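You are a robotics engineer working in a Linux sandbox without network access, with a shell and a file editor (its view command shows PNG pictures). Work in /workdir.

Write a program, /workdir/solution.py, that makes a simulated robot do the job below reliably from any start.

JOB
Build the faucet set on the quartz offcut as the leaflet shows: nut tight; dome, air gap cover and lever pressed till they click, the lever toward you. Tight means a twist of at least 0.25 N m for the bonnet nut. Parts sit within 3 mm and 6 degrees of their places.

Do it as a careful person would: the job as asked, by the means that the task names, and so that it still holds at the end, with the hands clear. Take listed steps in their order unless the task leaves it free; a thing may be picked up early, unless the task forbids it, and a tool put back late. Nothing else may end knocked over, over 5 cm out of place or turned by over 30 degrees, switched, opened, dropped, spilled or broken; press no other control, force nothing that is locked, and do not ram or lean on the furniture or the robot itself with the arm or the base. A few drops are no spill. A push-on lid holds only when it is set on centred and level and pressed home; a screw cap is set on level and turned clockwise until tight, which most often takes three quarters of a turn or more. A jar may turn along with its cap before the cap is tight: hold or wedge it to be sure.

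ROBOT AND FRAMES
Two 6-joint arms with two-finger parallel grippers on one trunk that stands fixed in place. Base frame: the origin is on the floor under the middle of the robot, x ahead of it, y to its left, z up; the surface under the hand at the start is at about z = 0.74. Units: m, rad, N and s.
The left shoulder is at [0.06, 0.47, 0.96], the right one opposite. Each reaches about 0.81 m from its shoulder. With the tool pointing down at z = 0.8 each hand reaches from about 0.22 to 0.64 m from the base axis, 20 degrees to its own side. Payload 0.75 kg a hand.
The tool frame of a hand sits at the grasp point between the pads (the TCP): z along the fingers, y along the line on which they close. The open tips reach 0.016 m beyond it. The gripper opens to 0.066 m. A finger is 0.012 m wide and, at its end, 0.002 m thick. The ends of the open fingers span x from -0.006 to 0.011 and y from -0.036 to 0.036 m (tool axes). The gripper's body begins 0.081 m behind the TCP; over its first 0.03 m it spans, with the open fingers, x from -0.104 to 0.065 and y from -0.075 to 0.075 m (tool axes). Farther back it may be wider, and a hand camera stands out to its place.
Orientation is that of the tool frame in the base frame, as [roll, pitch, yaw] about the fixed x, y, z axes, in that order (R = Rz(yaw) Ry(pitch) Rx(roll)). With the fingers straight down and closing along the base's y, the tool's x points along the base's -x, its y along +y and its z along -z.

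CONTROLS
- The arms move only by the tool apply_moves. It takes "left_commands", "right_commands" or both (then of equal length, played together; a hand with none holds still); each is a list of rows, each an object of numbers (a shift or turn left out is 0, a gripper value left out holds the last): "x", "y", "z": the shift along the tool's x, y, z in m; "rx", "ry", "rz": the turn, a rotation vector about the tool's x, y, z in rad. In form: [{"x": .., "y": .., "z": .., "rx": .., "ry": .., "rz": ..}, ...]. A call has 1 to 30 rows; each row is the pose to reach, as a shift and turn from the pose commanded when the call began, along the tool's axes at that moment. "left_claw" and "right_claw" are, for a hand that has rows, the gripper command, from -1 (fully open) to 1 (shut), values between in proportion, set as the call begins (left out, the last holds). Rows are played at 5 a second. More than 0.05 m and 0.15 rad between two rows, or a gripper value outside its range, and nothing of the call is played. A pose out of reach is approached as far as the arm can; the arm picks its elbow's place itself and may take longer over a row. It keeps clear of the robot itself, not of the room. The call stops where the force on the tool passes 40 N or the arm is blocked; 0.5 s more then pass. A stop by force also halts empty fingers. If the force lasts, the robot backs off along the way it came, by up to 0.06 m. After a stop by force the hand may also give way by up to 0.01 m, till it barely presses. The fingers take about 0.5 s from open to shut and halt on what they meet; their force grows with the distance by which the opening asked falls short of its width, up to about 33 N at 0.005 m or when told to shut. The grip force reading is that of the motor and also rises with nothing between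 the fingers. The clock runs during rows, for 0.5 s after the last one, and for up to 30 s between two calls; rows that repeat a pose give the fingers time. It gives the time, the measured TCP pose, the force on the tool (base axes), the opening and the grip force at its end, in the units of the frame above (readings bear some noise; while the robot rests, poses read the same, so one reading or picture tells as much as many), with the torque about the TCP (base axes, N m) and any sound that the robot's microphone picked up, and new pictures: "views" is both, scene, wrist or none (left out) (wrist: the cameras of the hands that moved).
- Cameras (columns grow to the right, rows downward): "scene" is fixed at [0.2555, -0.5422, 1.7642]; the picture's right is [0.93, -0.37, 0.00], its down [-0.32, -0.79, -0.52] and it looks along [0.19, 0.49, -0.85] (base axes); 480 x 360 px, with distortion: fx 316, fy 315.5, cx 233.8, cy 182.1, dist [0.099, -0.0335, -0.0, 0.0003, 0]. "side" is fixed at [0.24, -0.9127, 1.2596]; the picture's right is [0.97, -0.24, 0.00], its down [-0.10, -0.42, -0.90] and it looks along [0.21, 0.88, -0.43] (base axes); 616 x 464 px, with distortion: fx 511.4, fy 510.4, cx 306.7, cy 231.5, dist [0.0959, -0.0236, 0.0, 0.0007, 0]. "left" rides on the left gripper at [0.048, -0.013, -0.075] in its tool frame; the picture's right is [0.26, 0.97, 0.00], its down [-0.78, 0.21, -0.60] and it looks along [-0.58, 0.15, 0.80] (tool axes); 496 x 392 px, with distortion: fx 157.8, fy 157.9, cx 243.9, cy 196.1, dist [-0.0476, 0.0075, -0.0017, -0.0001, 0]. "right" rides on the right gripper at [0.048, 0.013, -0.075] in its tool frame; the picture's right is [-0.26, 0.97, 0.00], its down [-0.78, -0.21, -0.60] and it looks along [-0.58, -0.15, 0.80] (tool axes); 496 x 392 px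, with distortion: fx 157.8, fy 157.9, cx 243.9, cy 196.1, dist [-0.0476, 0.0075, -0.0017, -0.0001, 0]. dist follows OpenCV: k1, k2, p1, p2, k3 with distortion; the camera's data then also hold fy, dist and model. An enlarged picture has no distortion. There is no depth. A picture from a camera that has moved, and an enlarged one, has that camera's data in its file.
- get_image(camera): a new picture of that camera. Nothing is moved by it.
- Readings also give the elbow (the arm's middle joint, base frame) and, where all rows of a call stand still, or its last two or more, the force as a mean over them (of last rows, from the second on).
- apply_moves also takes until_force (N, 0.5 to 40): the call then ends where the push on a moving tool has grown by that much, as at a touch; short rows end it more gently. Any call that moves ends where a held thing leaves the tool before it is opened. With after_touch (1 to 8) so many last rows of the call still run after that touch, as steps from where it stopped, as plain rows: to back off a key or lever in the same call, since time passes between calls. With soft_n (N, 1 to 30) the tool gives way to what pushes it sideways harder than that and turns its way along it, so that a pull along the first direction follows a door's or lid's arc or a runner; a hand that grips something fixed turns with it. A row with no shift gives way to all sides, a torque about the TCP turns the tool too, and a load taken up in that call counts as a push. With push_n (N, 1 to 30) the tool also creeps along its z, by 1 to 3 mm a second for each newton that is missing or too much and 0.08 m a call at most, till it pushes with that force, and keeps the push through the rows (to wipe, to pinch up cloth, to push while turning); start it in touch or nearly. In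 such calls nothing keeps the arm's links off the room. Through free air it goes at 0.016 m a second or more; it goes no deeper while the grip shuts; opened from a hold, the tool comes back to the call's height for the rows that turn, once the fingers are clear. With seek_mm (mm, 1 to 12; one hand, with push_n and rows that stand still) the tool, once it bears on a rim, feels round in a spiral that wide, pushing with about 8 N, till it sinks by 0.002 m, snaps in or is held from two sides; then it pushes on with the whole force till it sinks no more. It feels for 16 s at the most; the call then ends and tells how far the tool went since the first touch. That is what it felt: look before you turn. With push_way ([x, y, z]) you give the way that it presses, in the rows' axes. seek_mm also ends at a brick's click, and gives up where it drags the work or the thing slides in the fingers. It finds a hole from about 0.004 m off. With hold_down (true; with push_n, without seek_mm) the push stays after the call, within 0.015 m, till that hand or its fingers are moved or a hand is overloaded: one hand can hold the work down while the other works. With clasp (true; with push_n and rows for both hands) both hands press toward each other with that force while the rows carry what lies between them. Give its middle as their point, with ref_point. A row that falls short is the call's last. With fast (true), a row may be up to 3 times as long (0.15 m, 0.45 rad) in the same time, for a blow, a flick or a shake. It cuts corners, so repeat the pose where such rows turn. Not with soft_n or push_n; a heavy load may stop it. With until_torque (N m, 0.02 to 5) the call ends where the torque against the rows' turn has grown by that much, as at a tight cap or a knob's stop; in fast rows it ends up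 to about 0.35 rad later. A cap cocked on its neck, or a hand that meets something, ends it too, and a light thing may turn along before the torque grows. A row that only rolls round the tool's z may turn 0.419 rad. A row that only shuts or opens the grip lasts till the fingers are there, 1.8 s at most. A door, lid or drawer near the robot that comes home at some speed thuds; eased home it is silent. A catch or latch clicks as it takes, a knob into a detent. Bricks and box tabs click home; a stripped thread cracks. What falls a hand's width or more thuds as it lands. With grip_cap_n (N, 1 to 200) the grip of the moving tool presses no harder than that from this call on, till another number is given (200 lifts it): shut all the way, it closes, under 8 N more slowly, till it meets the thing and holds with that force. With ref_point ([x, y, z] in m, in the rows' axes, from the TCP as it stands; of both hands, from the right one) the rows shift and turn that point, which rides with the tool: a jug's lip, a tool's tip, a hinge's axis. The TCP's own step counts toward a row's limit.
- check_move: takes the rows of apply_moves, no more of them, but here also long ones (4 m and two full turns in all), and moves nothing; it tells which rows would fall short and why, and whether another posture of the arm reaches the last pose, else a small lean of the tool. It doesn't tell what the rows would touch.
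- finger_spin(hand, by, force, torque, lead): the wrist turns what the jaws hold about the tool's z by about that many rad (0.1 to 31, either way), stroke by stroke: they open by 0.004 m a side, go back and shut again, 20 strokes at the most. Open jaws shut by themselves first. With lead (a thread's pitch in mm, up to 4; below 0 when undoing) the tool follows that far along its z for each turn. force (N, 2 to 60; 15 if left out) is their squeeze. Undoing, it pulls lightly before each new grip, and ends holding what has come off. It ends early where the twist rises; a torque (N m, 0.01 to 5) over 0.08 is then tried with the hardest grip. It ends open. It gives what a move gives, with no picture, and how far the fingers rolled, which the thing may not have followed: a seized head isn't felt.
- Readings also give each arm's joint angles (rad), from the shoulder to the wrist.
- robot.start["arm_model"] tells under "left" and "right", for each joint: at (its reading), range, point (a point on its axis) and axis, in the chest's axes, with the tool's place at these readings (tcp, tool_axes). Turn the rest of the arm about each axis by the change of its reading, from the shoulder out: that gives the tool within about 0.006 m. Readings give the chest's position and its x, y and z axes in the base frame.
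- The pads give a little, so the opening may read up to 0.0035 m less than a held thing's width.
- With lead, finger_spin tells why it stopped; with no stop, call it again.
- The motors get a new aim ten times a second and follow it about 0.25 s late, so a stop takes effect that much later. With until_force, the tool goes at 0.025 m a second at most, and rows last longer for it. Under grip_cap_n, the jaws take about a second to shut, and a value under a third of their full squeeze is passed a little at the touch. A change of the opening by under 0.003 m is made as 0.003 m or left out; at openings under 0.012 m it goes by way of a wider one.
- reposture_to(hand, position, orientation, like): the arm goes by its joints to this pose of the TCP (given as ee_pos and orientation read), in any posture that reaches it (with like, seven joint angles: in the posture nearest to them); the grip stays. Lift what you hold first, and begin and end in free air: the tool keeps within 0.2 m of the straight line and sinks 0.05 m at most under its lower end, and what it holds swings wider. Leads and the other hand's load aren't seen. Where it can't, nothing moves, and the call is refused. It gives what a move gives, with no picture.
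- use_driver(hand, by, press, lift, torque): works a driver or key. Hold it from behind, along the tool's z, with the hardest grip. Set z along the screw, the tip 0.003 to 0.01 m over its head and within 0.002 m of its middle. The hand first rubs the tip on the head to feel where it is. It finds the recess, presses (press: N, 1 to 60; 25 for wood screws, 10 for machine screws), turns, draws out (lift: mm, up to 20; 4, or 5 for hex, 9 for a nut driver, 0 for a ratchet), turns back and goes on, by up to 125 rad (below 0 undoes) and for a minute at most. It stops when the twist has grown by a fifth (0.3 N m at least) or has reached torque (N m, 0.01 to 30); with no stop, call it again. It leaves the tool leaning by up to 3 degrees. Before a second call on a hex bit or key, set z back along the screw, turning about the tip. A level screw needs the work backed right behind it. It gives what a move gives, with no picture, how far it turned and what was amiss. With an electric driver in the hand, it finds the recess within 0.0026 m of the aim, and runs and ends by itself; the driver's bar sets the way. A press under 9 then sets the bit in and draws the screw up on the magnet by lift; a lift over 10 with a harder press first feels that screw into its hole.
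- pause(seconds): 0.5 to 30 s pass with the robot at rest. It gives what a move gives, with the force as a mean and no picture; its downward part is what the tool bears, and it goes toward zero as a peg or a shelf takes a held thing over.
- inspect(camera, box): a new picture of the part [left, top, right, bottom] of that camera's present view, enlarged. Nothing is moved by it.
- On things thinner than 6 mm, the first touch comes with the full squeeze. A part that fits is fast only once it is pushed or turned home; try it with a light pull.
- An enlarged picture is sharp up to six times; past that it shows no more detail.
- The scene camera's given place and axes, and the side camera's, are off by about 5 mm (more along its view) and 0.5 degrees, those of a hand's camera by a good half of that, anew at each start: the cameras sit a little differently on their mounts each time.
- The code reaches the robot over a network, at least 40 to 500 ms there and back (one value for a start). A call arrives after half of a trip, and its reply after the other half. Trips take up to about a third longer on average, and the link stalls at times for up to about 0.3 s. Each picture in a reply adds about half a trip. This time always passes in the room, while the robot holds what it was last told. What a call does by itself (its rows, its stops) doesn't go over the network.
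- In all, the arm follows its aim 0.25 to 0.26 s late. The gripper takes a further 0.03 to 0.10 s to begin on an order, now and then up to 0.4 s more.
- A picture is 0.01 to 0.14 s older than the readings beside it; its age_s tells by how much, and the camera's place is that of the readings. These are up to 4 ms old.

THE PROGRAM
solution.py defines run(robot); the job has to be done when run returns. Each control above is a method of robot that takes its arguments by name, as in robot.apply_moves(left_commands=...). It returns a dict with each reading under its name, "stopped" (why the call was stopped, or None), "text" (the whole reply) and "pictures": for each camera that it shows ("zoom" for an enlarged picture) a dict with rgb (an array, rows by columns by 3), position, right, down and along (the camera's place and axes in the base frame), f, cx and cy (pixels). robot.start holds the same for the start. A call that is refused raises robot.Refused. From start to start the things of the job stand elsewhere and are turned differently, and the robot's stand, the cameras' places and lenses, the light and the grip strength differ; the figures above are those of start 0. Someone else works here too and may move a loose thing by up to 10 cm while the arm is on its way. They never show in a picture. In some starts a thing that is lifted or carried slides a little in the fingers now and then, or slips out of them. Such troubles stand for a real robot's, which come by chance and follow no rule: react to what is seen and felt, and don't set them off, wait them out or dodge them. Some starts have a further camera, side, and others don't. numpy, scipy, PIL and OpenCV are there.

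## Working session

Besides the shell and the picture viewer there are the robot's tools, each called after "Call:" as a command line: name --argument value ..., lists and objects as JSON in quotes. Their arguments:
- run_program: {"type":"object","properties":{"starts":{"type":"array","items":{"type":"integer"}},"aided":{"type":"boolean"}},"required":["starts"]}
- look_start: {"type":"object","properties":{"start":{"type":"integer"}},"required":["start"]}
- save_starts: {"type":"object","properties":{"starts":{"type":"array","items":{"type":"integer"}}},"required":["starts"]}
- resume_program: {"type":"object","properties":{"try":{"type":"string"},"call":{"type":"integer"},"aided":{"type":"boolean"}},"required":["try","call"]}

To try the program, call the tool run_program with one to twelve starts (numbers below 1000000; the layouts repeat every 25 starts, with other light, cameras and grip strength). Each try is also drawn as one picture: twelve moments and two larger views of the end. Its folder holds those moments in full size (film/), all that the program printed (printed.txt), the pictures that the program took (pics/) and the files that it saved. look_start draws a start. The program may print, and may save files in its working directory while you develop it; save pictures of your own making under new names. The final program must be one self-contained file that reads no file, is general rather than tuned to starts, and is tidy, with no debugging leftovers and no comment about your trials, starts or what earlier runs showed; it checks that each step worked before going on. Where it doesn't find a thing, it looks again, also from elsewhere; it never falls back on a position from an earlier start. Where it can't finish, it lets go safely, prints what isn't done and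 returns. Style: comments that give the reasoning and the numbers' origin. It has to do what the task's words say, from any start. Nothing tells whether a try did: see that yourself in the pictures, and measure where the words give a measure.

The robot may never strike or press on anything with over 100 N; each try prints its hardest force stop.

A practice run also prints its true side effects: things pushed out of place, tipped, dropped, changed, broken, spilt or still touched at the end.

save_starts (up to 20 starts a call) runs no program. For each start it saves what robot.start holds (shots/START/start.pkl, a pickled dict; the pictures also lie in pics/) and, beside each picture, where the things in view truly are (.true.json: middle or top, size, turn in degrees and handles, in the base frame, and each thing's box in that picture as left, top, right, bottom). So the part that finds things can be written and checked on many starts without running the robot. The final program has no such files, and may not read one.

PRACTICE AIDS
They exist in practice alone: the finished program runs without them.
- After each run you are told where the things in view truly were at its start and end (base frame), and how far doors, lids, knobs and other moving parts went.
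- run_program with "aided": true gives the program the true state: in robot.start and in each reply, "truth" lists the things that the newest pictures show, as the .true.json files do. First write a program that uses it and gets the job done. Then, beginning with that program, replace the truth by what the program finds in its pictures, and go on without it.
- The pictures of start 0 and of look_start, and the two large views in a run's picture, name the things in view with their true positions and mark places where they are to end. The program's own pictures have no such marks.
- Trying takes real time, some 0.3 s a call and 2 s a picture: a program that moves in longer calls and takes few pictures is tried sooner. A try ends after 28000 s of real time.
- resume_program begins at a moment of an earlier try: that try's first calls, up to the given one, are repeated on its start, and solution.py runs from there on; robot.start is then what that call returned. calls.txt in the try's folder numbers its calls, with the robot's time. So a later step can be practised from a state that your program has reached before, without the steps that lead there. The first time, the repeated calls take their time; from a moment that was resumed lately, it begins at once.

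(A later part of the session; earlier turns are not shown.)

```bash
cd /workdir; cat src/h_hands.py x/dbg.py x/e6.py x/e7.py x/r6.py x/r7.py; cat dev.py mk.py t2.py both.sh
```

```text
# ----------------------------------------------------------------------------
# Handling the parts
# ----------------------------------------------------------------------------

class Hands(Workplace):
    def calibrate(self, arm):
        """Ties the arm's readings to the slab, by pictures from postures far apart."""
        choices = np.array(list(self.viewpoints(arm, 0.02 * Z, (0.24, 0.32, 0.4))))
        choices = choices[arm.tool(choices)[:, 2, 3] > 0.11]
        q, visited = choices[0], []
        for _ in range(10):
            self.travel(arm, q, rest=1)
            picture = arm.look(0.02 * Z, 0.15)
            # Unaided, the camera may be rolled by 6 degrees and 20 mm too near or far.
            rough = len(arm.sightings) < 3
            along, fits = picture.T[:3, 2], []
            for roll, depth in [(r, d) for r in (0, -0.05, 0.05, -0.1, 0.1) for d in (0, -0.02, 0.02)][:15 if rough else 3]:
                T = picture.align(SLAB, pose(depth * along, rot(roll * along)), 50 if rough else 14)
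                T, information = fit([picture], SLAB, T, doubt(0.02, 0.08), (6, 4, 2, 1.2))
                fits.append((picture.support(SLAB, T)[0], T, information))
            support, T, information = max(fits, key=lambda f: f[0])
            note("calibrate", picture, [(SLAB, T)], support=support, off=difference(T, np.eye(4)) * 1000)
            if support > 0.3:
                arm.learn(picture, T, information)
            if len(arm.sightings) == 6:
                return
            visited.append(q)
            q = choices[norm((choices[:, None] - visited) * [2, 2, 1, 1, 1, 0.5]).min(1).argmax()]
        raise Trouble(f"the {arm.side} camera doesn't make out the slab")

    def sight(self, arm, part, spread=4 * MM):
        """Refines a resting part's pose with the hand camera."""
        picture = arm.look(part.middle, part.shape.radius + 3 * spread)
        picture.scene += self.scene(part)
        scale = picture.f / norm(part.middle - picture.eye)
        prior = doubt([spread, spread, 1.5 * MM], [0.04, 0.04, 0.1])
        guess = picture.align(part.shape, part.T, int(2 * spread * scale))
        T, _ = fit([picture], part.shape, guess, prior, (6, 4, 2, 1.2), expected=part.T)
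        support, count = picture.support(part.shape, T)
        note("sight " + part.name, picture, [(part.shape, T), (part.shape, part.T)], support=support, count=count,
             off=difference(T, part.T) * 1000)
        part.T = T
        return support

    def sight_held(self, arm, picture=None, spread=2 * MM):
        """Refines the held part's pose in the hand."""
        part = self.held
        picture = picture or arm.look(apply(arm.tool() @ self.hold, part.shape.middle), part.shape.radius + 0.01)
        expected, pinch = arm.tool() @ self.hold, arm.tool() @ pose(PINCH)
        # The fingers centre a part; it is freest to turn about the line on which they close.
        prior = doubt_about(pinch, expected, [spread, spread / 3, spread], np.array([15, 40, 15]) * spread)
        scale = picture.f / norm(pinch[:3, 3] - picture.eye)
        fits = []
        for swung in 0, 0.15, -0.15, 0.35, -0.35, 0.6, -0.6:
            T = orbit(expected, pinch[:3, 3], swung * pinch[:3, 1])
            T, _ = fit([picture], part.shape, T, prior, np.geomspace(max(spread * scale, 3), 1.2, 5))
            fits.append((picture.support(part.shape, T)[0], T))
            if fits[-1][0] > 0.5:
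                break
        support, T = max(fits, key=lambda f: f[0])
        note("held " + part.name, picture, [(part.shape, T), (part.shape, expected)], support=support,
             off=difference(inverse(arm.tool()) @ T, self.hold) * 1000)
        self.hold = inverse(arm.tool()) @ T
        return T

    def sight_seat(self, arm):
        """One picture of the held part and of its seat. Returns how the slab
        seems to lie from here, which takes out what the calibration leaves."""
        part = self.held
        T = arm.tool() @ self.hold
        picture = arm.look(T[:3, 3], 0.11 if part.shape in (SPOUT, LEVER, PUMP) else 0.065)
        picture.scene += self.scene(part)
        T = self.sight_held(arm, picture, 1.5 * MM)
        picture.scene = picture.scene[:1] + [(part.shape, T)] + [(p.shape, p.T) for p in self.parts if p.mounted]
        slab, _ = fit([picture], SLAB, np.eye(4), doubt(1.5 * MM, 0.005), (10, 6, 4, 2, 1.2))
        note("seat " + part.name, picture, [(SLAB, slab), (part.shape, T)], support=picture.support(SLAB, slab),
             slab=difference(slab, np.eye(4)) * 1000, part=difference(inverse(slab) @ T, pose(part.seat[:3, 3] * [1, 1, 0])) * 1000)
        return slab

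    def grip(self, arm, part, g, looks=2):
        """Comes down on a part and shuts the fingers on it."""
        grasp = part.grasps[g]
        closing = (part.T @ grasp)[:3, 1]
        up = unit(Z - closing[2] * closing)
        top = max(apply(part.T, part.shape.hull)[:, 2].max(), 0, part.clear * part.mounted)
        hover = moved(part.T @ grasp, up * (top + 0.03 - (part.T @ grasp)[2, 3]))
        self.travel(arm, arm.joints(hover), opening=WIDEST, rest=1)
        self.sight(arm, part)
        arm.follow(arm.line(moved(part.T @ grasp, 0.022 * up)), speed=0.08, opening=part.openings[g], rest=1)
        self.sight(arm, part, 2 * MM)
        goal = part.T @ grasp
        arm.follow(arm.line(moved(goal, 0.012 * up)), speed=0.05, rest=1)
        arm.follow(arm.line(moved(goal, 1 * MM * up)), speed=0.03, rest=1)
        arm.settle(goal, 1.2 * MM)
        note("at grasp", off=difference(arm.tool(), goal) * 1000)
        arm.set_grip(0, 4)
        self.held, self.hold = part, inverse(arm.tool()) @ part.T
        note("gripped", off=difference(arm.tool(), goal) * 1000, width=arm.width * 1000, wanted=part.widths[g] * 1000,
             force=arm.reply[arm.side + "_gripper_force"])

    def pick(self, arm, part, g):
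        self.grip(arm, part, g)
        arm.follow(arm.line(raised(arm.tool(), part.lift)), speed=0.05, rest=1)
        self.sight_held(arm)

    def release(self, arm, opening, rise):
        part = self.held
        part.T, self.held = arm.tool() @ self.hold, None
        arm.set_grip(opening, 2)
        closing = arm.tool()[:3, 1]
        arm.follow(arm.line(moved(arm.tool(), rise * unit(Z - closing[2] * closing))), speed=0.08, rest=1)

    def put(self, arm, part, g, site):
        """Sets the held part down for a new grip."""
        self.travel(arm, arm.joints(raised(site @ inverse(self.hold), 0.03)), rest=1)
        self.sight_held(arm)
        goal = site @ inverse(self.hold)
        goal = raised(goal, max(-1 * MM, 0.5 * MM - self.headroom(arm, goal, part.openings[g])))
        arm.follow(arm.line(raised(goal, 6 * MM)), speed=0.05, rest=1)
        for _ in range(3):
            arm.follow([arm.joints(goal)], speed=0.02, rest=1)
            note("put", off=difference(arm.tool(), goal) * 1000, F=np.array(arm.reply[arm.side + "_ft_force"]))
            if difference(arm.tool(), goal)[2] < 1.8 * MM:
                break
        self.release(arm, part.openings[g], 0.04)
        part.T = moved(site, (part.T - site)[:3, 3] * [1, 1, 0])
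import pickle, time, os
np.set_printoptions(precision=1, suppress=True, linewidth=200)
LOG = []
CALLS = [0]
SHAPES = {id(v): k for k, v in list(globals().items()) if isinstance(v, Shape)}
def fmt(v):
    if isinstance(v, (float, np.floating)): return f"{v:.2f}"
    if isinstance(v, tuple): return "(" + " ".join(fmt(x) for x in v) + ")"
    return str(v)
def note(tag, picture=None, items=(), **values):
    if picture is not None:
        tag = f"#{len(LOG)} " + tag
        def name(sh): return SHAPES.get(id(sh)) or ("fingers", round(sh.solids[0].corners[:, 1].min() * 2000 - 0.4))
        LOG.append(dict(tag=tag, jpg=cv2.imencode(".png", picture.rgb)[1], f=picture.f, cx=picture.centre[0], cy=picture.centre[1], position=picture.eye.copy(),
                        right=picture.T[:3, 0].copy(), down=picture.T[:3, 1].copy(), along=picture.T[:3, 2].copy(), q=getattr(picture, "q", None),
                        scene=[(name(sh), T) for sh, T in picture.scene], items=[(name(sh), T) for sh, T in items]))
        with open("log.pkl", "ab") as f: pickle.dump(LOG[-1], f)
        LOG[-1] = None
    print(f"[{CALLS[0]}] {tag}", *(f"{k}={fmt(v)}" for k, v in values.items()), file=OUT, flush=True)
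OUT = open("notes.txt", "a")
class Spy:
    def __init__(s, robot): s.robot, s.start, s.Refused, s.last = robot, robot.start, robot.Refused, robot.start
    def __getattr__(s, name):
        def call(**kw):
            t = time.time(); r = getattr(s.robot, name)(**kw); CALLS[0] += 1
            if "clock" in r: s.last = r
            keep = {k: v for k, v in r.items() if k not in ("pictures", "truth")}
            with open("calls.pkl", "ab") as f: pickle.dump((CALLS[0], name, kw, keep, time.time() - t), f)
            if r.get("stopped") or r.get("heard"): note("   ->", stopped=r.get("stopped"), heard=r.get("heard"))
            return r
        return call
def checkpoint(w, name):
    st = dict(arms=[{k: v for k, v in a.__dict__.items() if k not in ("robot", "palm", "reply")} for a in w.arms],
              parts=[{k: v for k, v in p.__dict__.items() if k in ("T", "mounted")} for p in w.parts],
              held=w.parts.index(w.held) if w.held else None, hold=w.hold, start=w.robot.start, calls=CALLS[0],
              extra={k: v for k, v in w.__dict__.items() if k not in ("arms", "parts", "held", "hold", "robot", "legs")})
    pickle.dump(st, open(f"cp_{name}.pkl", "wb")); note("CHECKPOINT " + name, clock=w.robot.last["clock"])
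def restore(cls, robot, path):
    st = pickle.load(open(path, "rb")); spy = Spy(robot); now = robot.start; spy.start = st["start"]; w = cls(spy)
    for a, d in zip(w.arms, st["arms"]):
        a.__dict__.update(d)
        if a.side + "_ee_pos" in now: a.take(now)
    for p, d in zip(w.parts, st["parts"]): p.__dict__.update(d)
    w.held = None if st["held"] is None else w.parts[st["held"]]; w.hold = st["hold"]; w.__dict__.update(st["extra"]); CALLS[0] = st["calls"]
    return w
NAMES = {'base ring':'base ring','lower bearing ring':'bearing ring','upper bearing ring':'bearing ring','spout':'swivel spout','cartridge':'faucet cartridge','nut':'bonnet nut','dome':'dome cover','lever':'faucet lever','air gap cover':'air gap cover','soap pump':'soap pump'}
def from_truth(w):
    th = w.robot.start["truth"]
    S = np.array([t for t in th if t['name'] == 'quartz offcut'][0]['centre']) - [0, 0, .0095]
    for a in w.arms: a.assume(pose(S))
    for p in w.parts:
        c = sorted([t for t in th if t['name'] == NAMES[p.name]], key=lambda t: t['centre'][1]); t = c[-1 if p.name.startswith('upper') else 0]
        R = spin(Z, (t['yaw'] + 90) * DEG)
        if t['tilt'] > 45: R = R @ p.rest()[0][:3, :3]
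        h = p.shape.hull @ R.T
        p.T = pose(np.array(t['centre']) - S - R @ p.shape.middle, R)
    w.S = S
def tips(w):
    TIPS = Shape(*fingers(66, 2).solids); TIPS.edges = TIPS.edges[TIPS.edges[:, 2] > -0.017]
    for a in w.arms:
        a.synchronise()
        p = a.look(apply(a.tool(), [0.003, 0, 0.005]), 0.04); p.T = a.mount; p.scene = []
        T, info = fit([p], TIPS, np.eye(4), doubt(.003, .005), (16, 10, 6, 3, 1.5))
        note("tips", p, [(fingers(66), T)], support=p.support(TIPS, T), off=difference(T, np.eye(4)) * 1000)
        a.learn(p, T, info, tips=True)
def state(arm): return dict(F=np.array(arm.reply[arm.side + "_ft_force"]), M=np.array(arm.reply[arm.side + "_moment"]) * 1000, w=arm.width * 1000)
def insert(w, arm, part, g, site, forces=()):
    slab = np.eye(4)
    at = lambda z: slab @ raised(site, z - site[2, 3]) @ inverse(w.hold)
    w.travel(arm, arm.joints(at(part.clear + 0.012)), rest=1)
    for attempt in range(3):
        slab = w.sight_seat(arm)
        if part.clear > part.entry and not attempt:
            arm.settle(at(part.clear + 4 * MM), 2 * MM, 3); arm.follow(arm.line(at(part.entry + 7 * MM)), speed=0.04, rest=1); slab = w.sight_seat(arm)
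        ok = arm.settle(at(part.entry + 4 * MM), 1 * MM, 4)
        note("settled", ok=ok, off=difference(arm.tool(), at(part.entry + 4 * MM)) * 1000)
        for z in part.entry - np.array([0, 4, 8]) * MM:
            arm.follow([arm.joints(at(z))], speed=0.02, rest=1)
            d = difference(arm.tool(), at(z)); note("down", z=z * 1000, off=d * 1000, **state(arm))
        slab = w.sight_seat(arm)
        if (arm.tool() @ w.hold)[2, 3] < part.entry - 3 * MM: break
        arm.follow([arm.joints(raised(arm.tool(), 0.01))], speed=0.03, rest=1)
    else:
        raise Trouble("no entry")
    end = site[2, 3] + (part.unders[g] + 0.002 if part.unders[g] > 0 else -0.002)
    for z in np.linspace(z, end, 2 + int((z - end) / 0.015))[1:]:
        arm.follow([arm.joints(at(z))], speed=0.03, rest=1)
        d = difference(arm.tool(), at(z)); note("down", z=z * 1000, off=d * 1000, **state(arm))
        if d[2] > 0.007: break
    slab = w.sight_seat(arm)
    for F in forces:
        z = (inverse(slab) @ arm.tool() @ w.hold)[2, 3]
        arm.follow([arm.joints(at(z - 0.001))], speed=0.03, rest=2, force=-F * Z)
        d = difference(arm.tool(), at(z)); note("press", N=F, z=(z + d[2]) * 1000, off=d * 1000, **state(arm))
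        if "click" in arm.reply["text"] or arm.reply["stopped"]: break
    if forces:
        arm.follow([arm.q], speed=0.06, rest=1); note("relaxed", **state(arm)); w.sight_seat(arm)
def leave(w, arm, part, g):
    w.release(arm, part.openings[g], max(0.04, part.clear + 0.02 - arm.tool()[2, 3]))
    part.mounted = True
    w.sight(arm, part); note("final", T=difference(part.T, np.eye(4)) * 1000)
    part.T = pose(np.r_[part.seat[:2, 3], part.T[2, 3]], spin(Z, bearing(part.T[:3, 0])))
def screw(w, arm, part, g):
    T0 = arm.tool(); axis = (T0 @ w.hold)[:3, 3]; turns = np.arange(-100, 101, 5) * DEG
    def poses(T, t): return np.array([orbit(T, axis, a * Z) for a in t])
    aw = awkwardness(arm.joints(poses(T0, turns))); note("awk", aw=aw)
    good = turns[aw < 0.7]; lo, hi = good.min(), good.max(); now = 0; total = 0; T0 = T0.copy()
    for stroke in range(14):
        for a, b in zip(np.linspace(now, lo, 4), np.linspace(now, lo, 4)[1:]):
            T0[2, 3] = arm.tool()[2, 3]
            arm.follow(arm.joints(poses(T0, np.linspace(a, b, 5)[1:])), speed=0.13, force=-3 * Z, rest=1)
            lag = angles(arm.aim) - arm.q; d = difference(arm.tool(), poses(T0, [b])[0]); total += b - a
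            note("stroke", k=stroke, total=total / DEG, z=(arm.tool() @ w.hold)[2, 3] * 1000, off=d * 1000, roll=lag[5] * 10400, **state(arm))
            if abs(lag[5]) * 10.4 > 0.5 or arm.reply["stopped"]: arm.follow([arm.q], rest=1); w.sight_seat(arm); return
        w.sight_seat(arm); arm.follow([arm.q], opening=WIDEST, rest=1)
        arm.follow(arm.joints(poses(T0, np.linspace(lo, hi, 12)[1:])), rest=1); arm.settle(poses(T0, [hi])[0], 1.5 * MM, 3); arm.set_grip(0, 3); now = hi
def bring(w, part):
    for leg in range(4):
        arm, g, site, final = w.plan(part); note("plan " + part.name, arm=arm.side, final=final, tilt=np.arccos(-part.grasps[g][2, 2]) / DEG, site=difference(site, np.eye(4)) * 1000)
        w.pick(arm, part, g); checkpoint(w, f"held{leg}_" + part.name.replace(" ", "_"))
        if final: return arm, g, site
        w.put(arm, part, g, site)
def do(w, part):
    arm, g, site = bring(w, part)
    insert(w, arm, part, g, site, {"spout": (8, 16), "cartridge": (6, 14), "nut": (4,), "dome": (6, 12, 18, 24, 30), "lever": (6, 12, 18, 24, 30), "air gap cover": (6, 12, 18, 24, 30), "soap pump": (5, 12)}.get(part.name, ()))
    if part.name == "nut": checkpoint(w, "nut_on"); screw(w, arm, part, g)
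    leave(w, arm, part, g); checkpoint(w, "done_" + part.name.replace(" ", "_"))
def survey_data(w):
    guess = np.array([0.55, 0, 0.8075]); S = w.S
    for a in w.arms: a.assume(pose(guess))
    tips(w)
    keep = [p.T for p in w.parts]
    for p in w.parts: p.T = None
    for a in w.arms[::-1]:
        side = 1 if a.side == "left" else -1
        for a2 in w.arms:
            if not a2.sightings:
                t = a2.tips; a2.assume(pose(guess))
        w.travel(a, next(w.viewpoints(a, np.zeros(3), (0.45,))), rest=1)
        pic = a.look(np.zeros(3), 0.26); note("acquire " + a.side, pic, [(SLAB, pose(S - guess))])
        a.assume(pose(S)); w.calibrate(a)
        for x, y in (-140, 130), (-140, 380), (90, 380), (90, 170):
            point = np.array([x, side * y, -45]) * MM
            first = next(w.viewpoints(a, point, (0.42,), (0, 20)), None)
            if first is None: first = next(w.viewpoints(a, point, (0.34,), (0, 20)), None)
            second = next(w.viewpoints(a, point, (0.38,), (40,)), None)
            for k, q in enumerate((first, second)):
                if q is None: note("no view", point=point * 1000, k=k); continue
                w.travel(a, q, rest=1); pic = a.look(point, 0.15)
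                note(f"survey {a.side} {x} {y} {k}", pic, [(SLAB, np.eye(4))])
    a = w.arms[1]
    for p, T in zip(w.parts, keep): p.T = T
    for k in 9, 4, 8:
        p = w.parts[k]
        if k != 9 and p.T[2, 2] > 0.7: continue
        for slant in 0, 40:
            q = next(w.viewpoints(a, p.middle, (0.22, 0.26), (slant,)), None)
            if q is None: continue
            w.travel(a, q, rest=1); note(f"close {p.name} {slant}", a.look(p.middle, 0.07), [(p.shape, p.T)])
    checkpoint(w, "survey")
def run(robot):
    n = int(os.getcwd().split("start")[-1]) // 25
    w = Hands(Spy(robot)); from_truth(w); tips(w)
    for a in w.arms:
        if (n, a.side) not in ((0, "right"), (1, "left"), (3, "left")): w.calibrate(a)
    checkpoint(w, "cal")
    for k in [(0, 1, 2, 3), (4, 5, 6, 7), (8,), (9,)][n]: do(w, w.parts[k])
def run(robot):
    w = Hands(Spy(robot)); from_truth(w); survey_data(w)
import glob,pickle,sys,time,json
for _f in sorted(glob.glob('/workdir/src/*.py')):
    exec(compile(open(_f).read(),_f,'exec'))
from mont import mont
SHAPES = {id(v): k for k, v in list(globals().items()) if isinstance(v, Shape)}
VERB=[0]
def note(tag,picture=None,items=(),**v):
    if VERB[0]: print(tag,v)
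np.set_printoptions(precision=3,suppress=True,linewidth=200)
def draw(pic,items,scale=2,text='',im=None,crop=None):
    im=cv2.resize(cv2.cvtColor(pic.rgb,cv2.COLOR_RGB2BGR),None,fx=scale,fy=scale,interpolation=cv2.INTER_CUBIC)
    cols=[(0,0,255),(0,255,0),(255,0,255),(255,255,0),(0,160,255),(255,0,0)]
    for k,(sh,T) in enumerate(items):
        _,px,nr,w,_=pic.contour(sh,T,limit=3000)
        for u in (px+0.5)*scale-0.5: cv2.circle(im,(int(u[0]*8),int(u[1]*8)),6,cols[k%6],-1,cv2.LINE_AA,3)
    if text: cv2.putText(im,text,(3,14),0,0.5,(0,255,255),1)
    return im
def load(run):
    L=pickle.load(open(f'/workdir/runs/{run}/log.pkl','rb')); out=[]
    for d in L:
        p=Picture(d); p.d=d; out.append(p)
    return out
def grid(pic,O,U,V,ur,vr,ppm=8,text=''):
    """picture resampled on the plane O+uU+vV (mm), with a grid"""
    u=np.arange(ur[0],ur[1],1/ppm); v=np.arange(vr[1],vr[0],-1/ppm)
    P=O+MM*(u[None,:,None]*U+v[:,None,None]*V)
    im=cv2.remap(cv2.cvtColor(pic.rgb,cv2.COLOR_RGB2BGR),pic.project(P).astype(np.float32),None,cv2.INTER_CUBIC); o=im.copy()
    for a in range(int(np.ceil(ur[0]/5))*5,int(ur[1]),5):
        x=int(round((a-ur[0])*ppm)); cv2.line(o,(x,0),(x,im.shape[0]),(0,0,255) if a%10==0 else (255,128,0),1)
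    for a in range(int(np.ceil(vr[0]/5))*5,int(vr[1]),5):
        y=int(round((vr[1]-a)*ppm)); cv2.line(o,(0,y),(im.shape[1],y),(0,0,255) if a%10==0 else (255,128,0),1)
    im=cv2.addWeighted(im,0.7,o,0.3,0)
    for a in range(int(np.ceil(ur[0]/10))*10,int(ur[1]),10): cv2.putText(im,str(a),(int((a-ur[0])*ppm)+1,im.shape[0]-3),0,0.35,(0,255,255),1)
    for a in range(int(np.ceil(vr[0]/10))*10,int(vr[1]),10): cv2.putText(im,str(a),(1,int((vr[1]-a)*ppm)-1),0,0.35,(0,255,255),1)
    cv2.putText(im,text,(30,12),0,0.45,(0,255,255),1)
    return im
from scipy.spatial import cKDTree
def coarse(pic,sh,T,reach=30,step=2):
    """shift across the view that puts the contour on edges"""
    _,px,nr,w,_=pic.contour(sh,T,limit=150)
    g=np.mgrid[-reach:reach+1:step,-reach:reach+1:step].reshape(2,-1).T
    dx=cv2.GaussianBlur(pic.dx,(0,0),1.5); dy=cv2.GaussianBlur(pic.dy,(0,0),1.5)
    at=px[None]+g[:,None]; a=sample(dx,at); b=sample(dy,at)
    nx,ny=nr[None,:,0,None],nr[None,:,1,None]
    ac=norm(a*nx+b*ny); al=norm(b*nx-a*ny)
    s=((ac-al)/(ac+al+0.015)*pic.inside(at))@w
    d=g[s.argmax()]; c=apply(T,sh.middle); z=(c-pic.eye)@pic.T[:3,2]
    return moved(T,pic.T[:3,:2]@d*z/pic.f)
def shapefit(build,P,free,obs,widths=(4,3,2,1.5,1.2),sig=1.0):
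    """obs: list of [pic,T,prior,T0]"""
    P=dict(P)
    for width in widths:
        sh=build(P); pert=[]
        for k in free:
            Q=dict(P); Q[k]+=0.002; s2=build(Q)
            i=cKDTree(np.c_[s2.edges[:,:3],1e-3*(s2.edges[:,6:9]+s2.edges[:,9:12])]).query(np.c_[sh.edges[:,:3],1e-3*(sh.edges[:,6:9]+sh.edges[:,9:12])])[1]
            d=(s2.edges[i,:3]-sh.edges[:,:3])/0.002; d[norm(d)>0.01]=0; pert.append(d)
        n=len(obs); m=len(free); rowsJ=[];W=[];O=[];S=[]
        H0=np.zeros((6*n+m,)*2); g0=np.zeros(6*n+m)
        for a,(pic,T,prior,T0) in enumerate(obs):
            pts,px,nr,w,rows=pic.contour(sh,T,limit=1000)
            J=np.zeros((len(pts),6*n+m)); Jp=pic.motion(pts,nr,T[:3,3]); J[:,6*a:6*a+6]=Jp
            for b,d in enumerate(pert): J[:,6*n+b]=np.sum(Jp[:,:3]*(d[rows]@T[:3,:3].T),1)
            o,s=pic.edges_across(px,nr,int(2.5*width)+2); rowsJ.append(J);W.append(w*min(1,150/w.sum()));O.append(o);S.append(s)
            H0[6*a:6*a+6,6*a:6*a+6]=prior; g0[6*a:6*a+6]=prior@difference(T,T0)
        H0[6*n:,6*n:]=np.eye(m)/sig**2
        J,W,O,S=map(np.concatenate,(rowsJ,W,O,S)); st=np.zeros(6*n+m)
        for w in np.linspace(width,max(1,0.6*width),6):
            pull=S**2*np.exp(-0.5*((O-(J@st)[:,None])/w)**2); tot=pull.sum(1); tr=W*tot/(tot+0.12)/(0.5*w)**2
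            H=H0+J.T@(tr[:,None]*J); st=np.linalg.solve(H,J.T@(tr*(pull*O).sum(1)/(tot+1e-9))-g0)
        for a,o in enumerate(obs): o[1]=moved(o[1],st[6*a:6*a+3],st[6*a+3:6*a+6])
        for b,k in enumerate(free): P[k]+=st[6*n+b]
    sd=np.sqrt(np.diag(np.linalg.inv(H))[6*n:])
    print(' '.join(f'{k}={P[k]:.2f}({s:.2f})' for k,s in zip(free,sd)))
    return P
def hough(obs,at,rr,zr,ppm=8,text='',occl=None):
    r=np.arange(rr[0],rr[1],1/ppm*2)+1e-3; z=np.arange(zr[1],zr[0],-1/ppm*2); acc=np.zeros((len(z),len(r)))
    t=np.arange(48)*2*np.pi/48; c=np.c_[np.cos(t),np.sin(t),0*t]; tg=np.c_[-np.sin(t),np.cos(t),0*t]
    for o in obs:
        pic,T=o[:2]
        P=(np.array(at)+r[None,:,None,None]*c+z[:,None,None,None]*Z)*MM
        u=pic.project(apply(T,P)); d=unit(pic.project(apply(T,P+1e-4*tg))-u)
        a=sample(pic.dx,u); b=sample(pic.dy,u); nx,ny=d[...,1,None],-d[...,0,None]
        ac=norm(a*nx+b*ny); al=norm(b*nx-a*ny); s=np.maximum(ac-2*al,0)/(ac+0.04)*pic.inside(u)
        acc+=s.mean(-1)*min(1,pic.f/norm(apply(T,np.array(at)*MM)-pic.eye)/3000)
    from scipy.ndimage import maximum_filter
    pk=np.argwhere((acc==maximum_filter(acc,5))&(acc>0.45*acc.max())); pk=sorted(pk,key=lambda i:-acc[tuple(i)])[:14]
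    print(text,' '.join(f'({r[j]:.1f},{z[i]:.1f}:{acc[i,j]/acc.max():.2f})' for i,j in pk))
    im=cv2.resize((acc/acc.max()*255).astype(np.uint8),None,fx=2,fy=2); im=cv2.applyColorMap(im,cv2.COLORMAP_INFERNO)
    for a in range(int(np.ceil(rr[0]/5))*5,int(rr[1]),5): cv2.putText(im,'|'+str(a),(int((a-rr[0])*ppm)-1,im.shape[0]-3),0,0.35,(0,255,0),1)
    for a in range(int(np.ceil(zr[0]/5))*5,int(zr[1]),5): cv2.putText(im,'_'+str(a),(1,int((zr[1]-a)*ppm)-1),0,0.35,(0,255,0),1)
    return im
def side_grid(pic,T,at,ur,vr,ppm=8,text='',axis=Z):
    """plane through the axis, facing the camera; v is true height for points in that plane"""
    O=apply(T,np.array(at)*MM); V=T[:3,:3]@axis; U=unit(np.cross(V,pic.eye-O))
    return grid(pic,O,U,V,ur,vr,ppm,text+f' el={90-angle_between(V,pic.eye-O)/DEG:.0f}')
def readT(p):
    r=p.d['read']; cam=p.d['cam']; return pose(r[cam+'_ee_pos'],Rotation.from_euler('xyz',r[cam+'_orientation']).as_matrix())
def pack(ims,out,W=1900):
    rows=[[]]
    for i in ims:
        if sum(j.shape[1]+4 for j in rows[-1])+i.shape[1]>W: rows.append([])
        rows[-1].append(i)
    H=sum(max(i.shape[0] for i in r)+4 for r in rows); o=np.zeros((H,max(sum(j.shape[1]+4 for j in r) for r in rows),3),np.uint8); y=0
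    for r in rows:
        x=0
        for i in r: o[y:y+i.shape[0],x:x+i.shape[1]]=i; x+=i.shape[1]+4
        y+=max(i.shape[0] for i in r)+4
    cv2.imwrite(out,o)
class FakeRobot:
    def __init__(s,n): s.start=pickle.load(open(f'/workdir/shots/{n}/start.pkl','rb'))
def things(n):
    T={}
    for f in glob.glob(f'/workdir/shots/{n}/pics/*.true.json'):
        for t in json.load(open(f))['things']: T[(t['name'],tuple(t['centre']))]=t
    return list(T.values())
def truthpose(part,t,S):
    """pose in the slab frame of an upright part from a truth entry"""
    R=spin(Z,(t['yaw']+90)*DEG); c=np.array(t['centre'])-S
    return pose(c-R@part.shape.middle,R)
NAMES={'base ring':'base ring','lower bearing ring':'bearing ring','upper bearing ring':'bearing ring','spout':'swivel spout','cartridge':'faucet cartridge','nut':'bonnet nut','dome':'dome cover','lever':'faucet lever','air gap cover':'air gap cover','soap pump':'soap pump'}
def unpickle(path):
    out=[]
    with open(path,'rb') as f:
        while True:
            try: out.append(pickle.load(f))
            except EOFError: return out
def shp(n): return globals()[n] if isinstance(n,str) else fingers(n[1])
def rdir(run): return sorted(glob.glob(f'/workdir/runs/{run}*'))[0]
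def logs(run,idx=None):
    L=unpickle(rdir(run)+'/log.pkl'); out={}
    for k in (range(len(L)) if idx is None else idx):
        d=L[k]; d['rgb']=cv2.imdecode(d['jpg'],1); p=Picture(d); p.q=d['q']; p.tag=d['tag']; p.scene=[(shp(n),T) for n,T in d['scene']]; p.items=[(shp(n),T) for n,T in d['items']]; out[k]=p
    return out
def slab_of(n):
    th=things(n%25); return np.array([t for t in th if t['name']=='quartz offcut'][0]['centre'])-[0,0,.0095]
RUNS=sorted(r.split('/')[-1] for r in glob.glob('/workdir/runs/014_*'))
def runstart(run): return int(run.split('start')[-1])
def truths(run):
    st=pickle.load(open(rdir(run)+'/cp_survey.pkl','rb'))['start']; th=st['truth']; S=slab_of(runstart(run)); out={}
    for name,tn in NAMES.items():
        c=sorted([t for t in th if t['name']==tn],key=lambda t:t['centre'][1]); t=dict(c[-1 if name.startswith('upper') else 0]); t['c']=np.array(t['centre'])-S; out[name]=t
    return out
import sys,glob
s=''.join(open(f).read() for f in sorted(glob.glob('/workdir/src/*.py')))
for f in sys.argv[1:]: s+='\n\n'+open(f).read()
compile(s,'solution.py','exec')
open('/workdir/solution.py','w').write(s); print(len(s.splitlines()),'lines')
from dev import *
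import resource
parts=kit(); N={id(p.shape):p.name for p in parts}
def go(run,which):
    L=logs(run); tr=truths(run)
    pics=[p for p in L.values() if 'survey' in p.tag and p.tag[-1] in which]; del L
    for p in pics: p.scene+=[(SLAB,np.eye(4))]; p.claim(p.scene)
    lf=leaflet_place(pics)
    for p in pics: p.claim([(LEAFLET,lf)]); p.scene+=[(LEAFLET,lf),(STANDS,np.eye(4))]
    t=time.time(); out=[]; res=[]
    for sh,T in recognise(pics,[p.shape for p in parts]):
        c=[tr[p.name] for p in parts if p.shape is sh]; c=min(c,key=lambda t:norm(apply(T,sh.middle)-t['c'])); d=norm(apply(T,sh.middle)-c['c'])*1000; dt=np.arccos(T[2,2])/DEG-c['tilt']
        out.append(f"{N[id(sh)].split()[-1][:5]} d{d:.0f} t{dt:.0f}"+(f" y{wrap(bearing(T[:3,0])-(c['yaw']+90)*DEG)/DEG:.0f}" if sh in (CARTRIDGE,LEVER,SPOUT) and c['tilt']<45 else '')+(' !!!' if d>8 or abs(dt)>8 else '')); res.append((sh,T))
    print(run[-3:],f'{time.time()-t:.0f}s {resource.getrusage(0).ru_maxrss//1000}MB',len(out),int(lf[1,3]*1000),' | '.join(out),flush=True)
    pickle.dump([(N[id(sh)],T) for sh,T in res],open(rdir(run)+'/found.pkl','wb'))
for r in RUNS:
    if len(sys.argv)<3 or str(runstart(r)) in sys.argv[2:]: go(r,sys.argv[1])
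export OMP_NUM_THREADS=1; (timeout 550 python $1 $2 100 101 103 104 106 108 > v/o1.txt 2>&1 &  timeout 550 python $1 $2 109 110 112 113 116 119 > v/o2.txt 2>&1; wait); cat v/o1.txt v/o2.txt
```

```bash
cd /workdir; ls runs | tr '\n' ' '; cat sh.py; free -m; nproc
```

```text
002_start1 003_start0 004_start0 005_start0 006_start10 006_start2 006_start3 006_start4 008_start2 009_start0 010_start0 010_start1 010_start6 011_start0 011_start1 012_start2 013_start2 013_start27 013_start52 013_start77 014_start100 014_start101 014_start103 014_start104 014_start106 014_start108 014_start109 014_start110 014_start112 014_start113 014_start116 014_start119 from dev import *
# usage: sh.py RUN scale nitems idx...
run,scale,n=sys.argv[1],float(sys.argv[2]),int(sys.argv[3]); L=logs(run,[int(a) for a in sys.argv[4:]])
pack([draw(p,p.items[:n],scale,p.tag) for p in L.values()],'v/a.png',2020)
               total        used        free      shared  buff/cache   available
Mem:            3984         351        3450          13         406        3633
Swap:              0           0           0
2
```

View /workdir/start0/pics/000_scene.png

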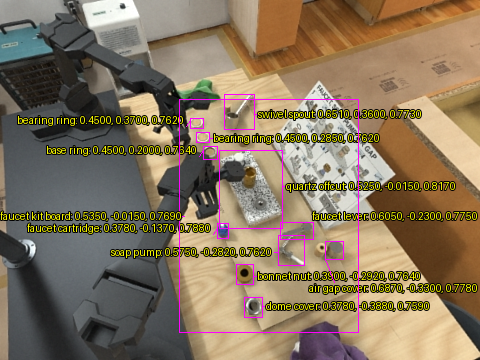

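```bash
cd /workdir; grep -v calibrate runs/013_start2/notes.txt | sed -n '1,200p' | grep -A32 "plan spout" | cut -c1-190 | tail -42; echo ----; grep -v calibrate runs/013_start27/notes.txt | grep -v "^\[.*held" | cut -c1-170 | awk '/plan nut/{f=1} f' | awk '!/stroke/ || NR%5==0' | head -90
```

```text
[76] plan spout arm=left final=True tilt=44.00 site=[    0.      0.     13.8    -0.     -0.  -2094.4]
[78] #28 sight spout support=0.55 count=442 off=[ 1.8 -0.7 -2.2  6.1  0.7  0.8]
[80] #29 sight spout support=0.48 count=457 off=[ 0.3 -0.7  0.6 -5.2  1.4 -7.7]
[82] at grasp off=[-0.4 -0.6  0.6 -0.8 -0.3  0.4]
[83] gripped off=[-0.4 -0.8  0.3 -2.1  1.8 -3. ] width=53.20 wanted=54.00 force=33.10
[85] #30 held spout support=0.52 off=[ 0.  -0.4  1.2 -2.9 -5.7 -5. ]
[85] CHECKPOINT held0_spout clock=131.50
[87] #31 held spout support=0.54 off=[ 0.   0.1 -0.2 -3.3 -3.3  1.1]
[87] #32 seat spout support=(0.47 506) slab=[-0.4 -0.2 -0.1 -2.1 -1.  -1.5] part=[   -3.      0.5    82.5    -8.3    14.4 -2088.6]
[91] settled ok=False off=[-1.1  0.7 -5.4  6.1  4.  -2.8]
[92] down z=76.00 off=[-0.9  0.5 -0.1 -0.5  6.   3. ] F=[-8.4 10.3 -4.8] M=[-140.   30. -100.] w=53.20
[93] down z=72.00 off=[ 0.2  1.2 -5.4 -4.   5.8  7.3] F=[ 2.6 -4.3  1.4] M=[-90. 190.  30.] w=53.20
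[94] down z=68.00 off=[-0.1  1.3 -1.8 -2.3  7.1  6. ] F=[-3.2  5.4 -0.7] M=[-240.  250.  190.] w=53.20
[95] #33 held spout support=0.54 off=[ -0.7  -0.1   0.7   1.5 -20.9  -1.4]
[95] #34 seat spout support=(0.47 496) slab=[-0.4 -0.1  0.  -1.4 -0.7 -1.3] part=[    0.2    -0.1    66.7     1.4   -22.2 -2088.3]
[96] down z=53.95 off=[-0.2  1.3 -0.5 -3.7  4.9  4.4] F=[-10.4  11.7   0.5] M=[-170.  120.   60.] w=53.20
[97] down z=39.90 off=[ 0.9  0.6 -0.2 -6.6  3.2  4.1] F=[ 5.4 -2.9  4.3] M=[ 50. 250.  10.] w=53.20
[98] down z=25.85 off=[ 1.3  0.5  0.3 -7.7  1.4  7.1] F=[ 3.2 -3.4  4.2] M=[  0. 190.  30.] w=53.20
[99] down z=11.80 off=[ 1.5  0.3  1.3 -7.7  1.3  7.2] F=[ 3.8 -3.3  4.5] M=[ 50. 190.  40.] w=53.20
[100] #35 held spout support=0.45 off=[ -1.1  -0.2   0.1   6.1 -30.6  -5.3]
[100] #36 seat spout support=(0.43 547) slab=[ 0.1  0.  -0.2 -1.4  3.5 -0.6] part=[    1.4    -1.4    14.6     8.2   -46.8 -2087.7]
[101] press N=8 z=13.44 off=[ 0.4  0.4 -1.2  2.   7.6  6.4] F=[-4.5  5.5  6. ] M=[-390. -220.  -50.] w=53.20
[102] press N=16 z=13.43 off=[-0.2  0.9  0.   0.7  0.   4. ] F=[ 10.9 -11.6   8.1] M=[-520. -320. -210.] w=53.20
[103] relaxed F=[ 4.  -5.1 -3.6] M=[-160.   10.   20.] w=53.20
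[104] #37 held spout support=0.41 off=[ -0.4  -0.1   0.2   2.6 -12.9   3.5]
[104] #38 seat spout support=(0.45 561) slab=[-0.3  0.4 -0.1 -2.1  3.4 -2. ] part=[    0.4    -0.7    14.2     4.9   -16.4 -2095.3]
[107] #39 sight spout support=0.40 count=393 off=[-2.8  0.8  0.5  2.7 34.4  8.3]
[107] final T=[   -2.7     0.6    14.5   -34.4     6.9 -2088.7]
[107] CHECKPOINT done_spout clock=158.70
[107] plan upper bearing ring arm=left final=True tilt=37.00 site=[    0.      0.     61.8     0.      0.  -1570.8]
[109] #40 sight upper bearing ring support=0.71 count=357 off=[ 2.2  0.3 -0.3  3.5 -1.   6.6]
[111] #41 sight upper bearing ring support=0.69 count=355 off=[-0.5  0.3  0.3 -6.2 -1.2 32. ]
[115] at grasp off=[-0.1  0.3  0.6  3.8 -0.9  6.7]
----
[48] plan nut arm=right final=True tilt=37.00 site=[    0.      0.     72.     -0.     -0.  -2879.8]
[51] #20 sight nut support=0.66 count=294 off=[ 1.1 -1.   0.7 13.6 -0.1  4.9]
[53] #21 sight nut support=0.63 count=276 off=[  0.2  -0.1   0.2  -0.9   1.2 -35.2]
[56] at grasp off=[ 0.8  0.2  0.8  0.4 -2.2  1.6]
[57] gripped off=[ 0.7  0.8  0.6 -1.3 -0.5  7. ] width=52.20 wanted=52.70 force=33.60
[61] #24 seat nut support=(0.49 486) slab=[-0.6 -0.  -0.3  1.8  1.  -0.8] part=[   -2.2     0.6   132.2   -15.4    -5.1 -2876.5]
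[66] #26 seat nut support=(0.55 561) slab=[-0.4  0.2 -0.8  6.4 -4.3  1.8] part=[    0.4    -2.1    88.9   -12.6   -23.7 -2876.1]
[69] settled ok=True off=[ 0.1  0.6 -0.7  1.5 -0.1 -3.4]
[70] down z=85.00 off=[-0.7 -0.6 -3.5 -1.4 -0.   6.2] F=[0.8 0.6 2.1] M=[ 10.  10. -50.] w=52.20
[71] down z=81.00 off=[ -0.2  -1.6  -2.8 -10.5   7.   -0.7] F=[-10.8 -12.3  -2.1] M=[  70. -120.   90.] w=52.20
[72] down z=77.00 off=[-0.7 -0.  -3.  -1.2  3.6  2.8] F=[3.6 3.3 1. ] M=[-260.   40.  -60.] w=52.50
[73] #28 seat nut support=(0.54 501) slab=[-1.1  0.  -1.   6.1 -3.3  3.2] part=[    0.4     0.5    74.1   -10.7    -4.7 -2875.5]
[74] down z=70.00 off=[ 0.8  0.7  4.3  6.6 -7.5 -0.2] F=[10.3  9.2  2.5] M=[-120.  340.  100.] w=52.50
[75] #30 seat nut support=(0.54 487) slab=[-0.8  0.1 -1.   6.2 -4.8  2.6] part=[    0.4     0.4    74.2    -8.5    -6.5 -2884.1]
[76] press N=4 z=74.44 off=[ 0.4  0.5  0.3 -0.5  0.9 -0. ] F=[11.2 12.6  0.8] M=[  30.   40. -120.] w=52.50
[77] relaxed F=[11.3 11.9 -1.3] M=[ 20. 370. 140.] w=52.50
[78] #32 seat nut support=(0.55 489) slab=[-1.   0.  -1.   5.1 -3.9  3.7] part=[    0.4     0.4    74.2    -9.1    -6.6 -2890.3]
[78] CHECKPOINT nut_on clock=136.80
[78] awk aw=[inf inf inf inf inf inf inf inf inf inf 0.8 0.4 0.1 0.  0.  0.  0.  0.  0.  0.  0.  0.  0.  0.  0.  0.  0.  0.  0.1 0.3 0.7 inf inf inf inf inf inf inf inf i
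[79] stroke k=0 total=-15.00 z=73.29 off=[ 0.1  0.2  0.1  0.1  2.2 -4.5] roll=25.15 F=[-5.4 -8.2  2.5] M=[360. -40. 130.] w=52.50
[82] #34 seat nut support=(0.50 436) slab=[-1.3  0.1 -0.8 -0.6 -6.   2.4] part=[   0.7   -0.2   73.7    7.8    2.2 2599.7]
[87] stroke k=1 total=-105.00 z=73.73 off=[-0.1  0.  -0.3 -1.1  4.5  0.8] roll=149.54 F=[-8.  -9.8  3.2] M=[ 230. -100.  100.] w=52.50
[89] #36 seat nut support=(0.50 440) slab=[-1.4  0.1 -0.7  0.1 -6.6  2.7] part=[   0.7   -0.3   73.3    8.     3.4 2590.6]
[95] stroke k=2 total=-225.00 z=72.43 off=[-0.7 -0.  -0.3 -0.6  2.7 -4.2] roll=52.37 F=[ -8.4 -12.1   2.7] M=[140. 180. 220.] w=52.50
[96] #38 seat nut support=(0.51 440) slab=[-1.2 -0.  -1.  -1.3 -6.4  1.8] part=[   0.7   -0.2   72.9    7.8    3.4 2595.9]
[103] #40 seat nut support=(0.50 434) slab=[-1.   0.  -0.7 -0.3 -7.   1.6] part=[   0.7   -0.3   72.5    6.5    2.7 2590.9]
[110] #42 seat nut support=(0.51 447) slab=[-1.3  0.1 -0.8 -0.4 -6.7  3. ] part=[   0.7   -0.3   72.     7.3    3.7 2589.1]
[114] stroke k=5 total=-435.00 z=72.53 off=[ 0.  -0.  -0.1  2.4 -2.9  8.2] roll=269.31 F=[12.5 11.7  2.2] M=[-130.   50.  150.] w=52.20
[117] #44 seat nut support=(0.50 443) slab=[-1.4 -0.2 -0.9 -1.1 -6.5  2.4] part=[   0.7   -0.3   71.6    8.4    4.1 2586. ]
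[122] stroke k=6 total=-555.00 z=72.70 off=[ 0.7  0.5  0.2  4.5  2.7 -5.9] roll=23.85 F=[-4.7 -7.8  1.4] M=[420.  20. 150.] w=51.90
[124] #46 seat nut support=(0.51 429) slab=[-1.4 -0.1 -1.  -0.2 -7.   2.8] part=[   0.6   -0.2   71.3   10.5    2.6 2587.8]
[130] stroke k=7 total=-675.00 z=71.41 off=[-0.5 -0.3 -0.3  3.2  3.8 -2.6] roll=49.36 F=[ -9.3 -15.1   1. ] M=[ 270. -160.  210.] w=51.30
[131] #48 seat nut support=(0.50 450) slab=[-1.3  0.1 -0.7  0.8 -6.1  4.2] part=[   0.7   -0.2   70.9   11.9    2.1 2585.9]
[138] #50 seat nut support=(0.50 447) slab=[-1.5 -0.3 -0.6 -0.6 -5.9  2.4] part=[   0.8   -0.2   70.4   11.3    1.5 2584. ]
[145] #52 seat nut support=(0.51 439) slab=[-1.6  0.1 -0.8  0.9 -5.7  4.4] part=[   0.9   -0.2   70.    10.6   -1.  2581.3]
[149] stroke k=10 total=-885.00 z=71.07 off=[-0.1 -0.  -0.  -1.1 -2.5  3.9] roll=134.02 F=[12.6 11.4 -0.1] M=[120. -70. 160.] w=51.00
[152] #54 seat nut support=(0.50 441) slab=[-1.4 -0.2 -1.   0.2 -7.4  2.4] part=[   0.8   -0.2   69.6   10.5   -1.5 2587.4]
[157] stroke k=11 total=-1005.00 z=70.28 off=[-0.5 -0.5  0.1 -1.   2.   4.2] roll=165.80 F=[-7.9 -8.4  2.5] M=[ 240. -100.  170.] w=51.00
[159] #56 seat nut support=(0.50 453) slab=[-1.4 -0.2 -0.8 -0.3 -6.1  3.4] part=[   0.8   -0.2   69.2   11.3    0.9 2579.6]
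[165] stroke k=12 total=-1125.00 z=68.91 off=[ 0.  -0.6 -0.4  3.2  4.9 -4.7] roll=59.92 F=[ -8.5 -13.8   1.7] M=[340.  40. 180.] w=51.00
[166] #58 seat nut support=(0.50 440) slab=[-1.5 -0.3 -0.8  0.6 -6.6  3.8] part=[   0.8   -0.2   68.8    9.     3.8 2575.3]
[173] #60 seat nut support=(0.50 460) slab=[-1.6 -0.3 -0.7 -0.4 -5.7  2.7] part=[   0.9   -0.3   68.4    7.3    4.7 2577.6]
[179] #61 sight nut support=0.57 count=198 off=[-0.8 -1.  -1.1  1.9  6.2 10.6]
[179] final T=[   -1.6    -0.5    67.7     3.7    11.6 -2106. ]
[179] CHECKPOINT done_nut clock=358.80
[179] plan dome arm=right final=True tilt=37.00 site=[    0.     0.    90.     0.     0. -1309.]
[182] #62 sight dome support=0.52 count=203 off=[  2.7  -2.    0.8   2.7   1.7 -60.3]
[184] #63 sight dome support=0.57 count=197 off=[-0.4  0.1  0.2 -3.  -2.9 12.2]
[188] at grasp off=[-0.2 -0.6  0.4 -4.   2.9  0. ]
[189] gripped off=[-0.3 -0.7  0.4 -5.2  5.7  2.6] width=49.50 wanted=52.40 force=33.00
[193] #66 seat dome support=(0.46 252) slab=[-0.4  1.4 -2.3 -1.3 -1.4  1.7] part=[   -2.1    -1.3   136.    -16.5     4.1 -1304.5]
[196] #68 seat dome support=(0.54 358) slab=[-1.5 -0.4 -0.9  3.5 -4.9  0.9] part=[    1.7     0.7   107.4    -7.4    -1.8 -1313.7]
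[200] settled ok=False off=[-0.3  0.7 -0.6  1.9  3.1  1. ]
[201] down z=105.00 off=[-0.2  0.1 -1.4  2.9 -0.2  4. ] F=[2.5 1.9 3.1] M=[-180.   90.   50.] w=49.50
[202] down z=101.00 off=[ 0.2  0.1  0.9  2.2 -0.6  2.1] F=[0.9 1.2 3.4] M=[-140.   80.   50.] w=49.50
[203] down z=97.00 off=[ 0.2 -0.3 -2.3  1.8 -0.8 -1.2] F=[-5.3 -7.8 -0.2] M=[250. -80.  80.] w=49.50
[204] #70 seat dome support=(0.54 441) slab=[-1.4 -0.1 -1.   6.  -5.8  2.5] part=[   -0.     -0.2    94.7    -8.8     4.1 -1311.7]
[205] down z=88.00 off=[ 1.5  1.2  5.8  5.9 -8.8  3.6] F=[4.1 4.9 9.3] M=[-270.  220.   20.] w=49.50
[206] #72 seat dome support=(0.53 417) slab=[-1.6 -0.  -0.9  4.7 -3.7  1. ] part=[    1.5     1.     93.7    -7.3     6.5 -1300.1]
[207] press N=6 z=94.02 off=[ 0.2 -0.5  0.3 -0.2 -2.6  1.5] F=[13.1 14.6  4.3] M=[-40.  10.  30.] w=49.50
[208] press N=12 z=93.84 off=[  0.4  -0.4  -0.2  -3.4   4.8 -10.2] F=[ 0.1 -1.9 11.1] M=[ 290. -110.  170.] w=49.50
[209] press N=18 z=94.12 off=[-0.6 -0.9  0.3 -3.5  3.8 -0.1] F=[18.4 19.5 12.5] M=[ 130.  100. -200.] w=49.50
[210] press N=24 z=93.47 off=[-0.8 -1.3 -0.6 -6.2  2.2 -1.8] F=[ 8.3  6.9 23.3] M=[ 470. -320.  170.] w=49.50
[211] press N=30 z=93.09 off=[-1.  -1.3 -0.4 -4.9  5.6 -4.2] F=[ 5.5  4.3 26.2] M=[ 510. -250.  120.] w=49.20
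[212] relaxed F=[-8.2 -8.8  3.3] M=[-140. -190.  -20.] w=49.20
[213] #74 seat dome support=(0.54 442) slab=[-1.6 -0.4 -1.2  4.6 -5.1  2.3] part=[    0.5     0.1    93.2   -15.8     0.4 -1316. ]
[216] #75 sight dome support=0.65 count=161 off=[ 0.6  0.6 -0.7  2.6 -0.3 11.5]
[216] final T=[   -1.     -0.2    91.3    -6.1     0.6 -1302.2]
[216] CHECKPOINT done_dome clock=414.60
[216] plan lever arm=right final=False tilt=22.00 site=[ -185.6   -33.6   -67.5     0.      0.  -1047.2]
[218] #76 sight lever support=0.59 count=255 off=[ 1.3 -0.8 -0.  11.9 -5.3  6.9]
[220] #77 sight lever support=0.54 count=244 off=[-0.3 -0.2  0.1 -3.   0.  -5.2]
[223] at grasp off=[-0.3  0.7  0.5  3.6  5.1  1.9]
[224] gripped off=[-0.   0.9  0.4  1.9  4.6  4.2] width=37.80 wanted=39.00 force=32.90
[231] put off=[ 0.9  1.2  1.1  1.6 -2.3  5.2] F=[-8.  -9.2  3.1]
[233] plan lever arm=right final=True tilt=37.00 site=[  0.   0. 105.   0.   0.   0.]
[236] #80 sight lever support=0.54 count=152 off=[  1.4  -1.   -0.3 -40.9 -29.4   1.1]
[238] #81 sight lever support=0.53 count=176 off=[-0.8 -0.5 -0.1  1.  36.4 -7.2]
[243] at grasp off=[-0.1 -0.7  0.5  3.8  2.1 -1.3]
[244] gripped off=[-0.7 -1.1  1.3  1.2 -2.3 -3.3] width=37.50 wanted=39.00 force=33.20
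[248] #84 seat lever support=(0.41 274) slab=[-1.5 -0.3 -1.1  0.4 -7.1  1.3] part=[  5.4  -0.6 137.7 -20.3  12.9  12. ]
[251] settled ok=True off=[ 0.3 -0.5 -0.2  2.  -5.6 -3.5]
[252] down z=123.00 off=[-0.  -0.2 -2.5  1.8  3.1  3.9] F=[-4.5 -5.4  0.6] M=[-80.  50. -60.] w=37.20
[253] down z=119.00 off=[ 0.2 -0.5 -1.9 -0.7  3.9  2.2] F=[1.9 1.2 3.3] M=[-130.   50.   10.] w=37.20
[254] down z=115.00 off=[ 0.4 -0.6 -1.8 -2.1  5.7 -2.2] F=[ 0.8 -0.7  2.9] M=[-140.   90.   20.] w=37.20
[255] #86 seat lever support=(0.45 294) slab=[-1.5 -0.6 -1.5 -2.1 -2.8  1.4] part=[  0.1   0.3 113.7  87.6 -54.2  -3.1]
[256] down z=103.00 off=[ 0.1  1.1  6.7 11.  -6.2  4.1] F=[-10.  -13.6   0.9] M=[ 130. -120.  -90.] w=37.20
[257] #88 seat lever support=(0.43 316) slab=[-1.6 -0.5 -1.4 -2.8 -1.4  1.3] part=[  0.3   1.1 109.4  -0.7 -20.3   2.8]
[258] press N=6 z=109.15 off=[ 0.1  0.2 -0.3 -6.1  1.   5.4] F=[-6.  -8.   8.7] M=[200. -60. -70.] w=37.20
[259] press N=12 z=109.21 off=[-0.6 -1.2  0.1 -6.4  2.6 -2.2] F=[12.2 12.8 10.6] M=[110. -20.  10.] w=37.20
```

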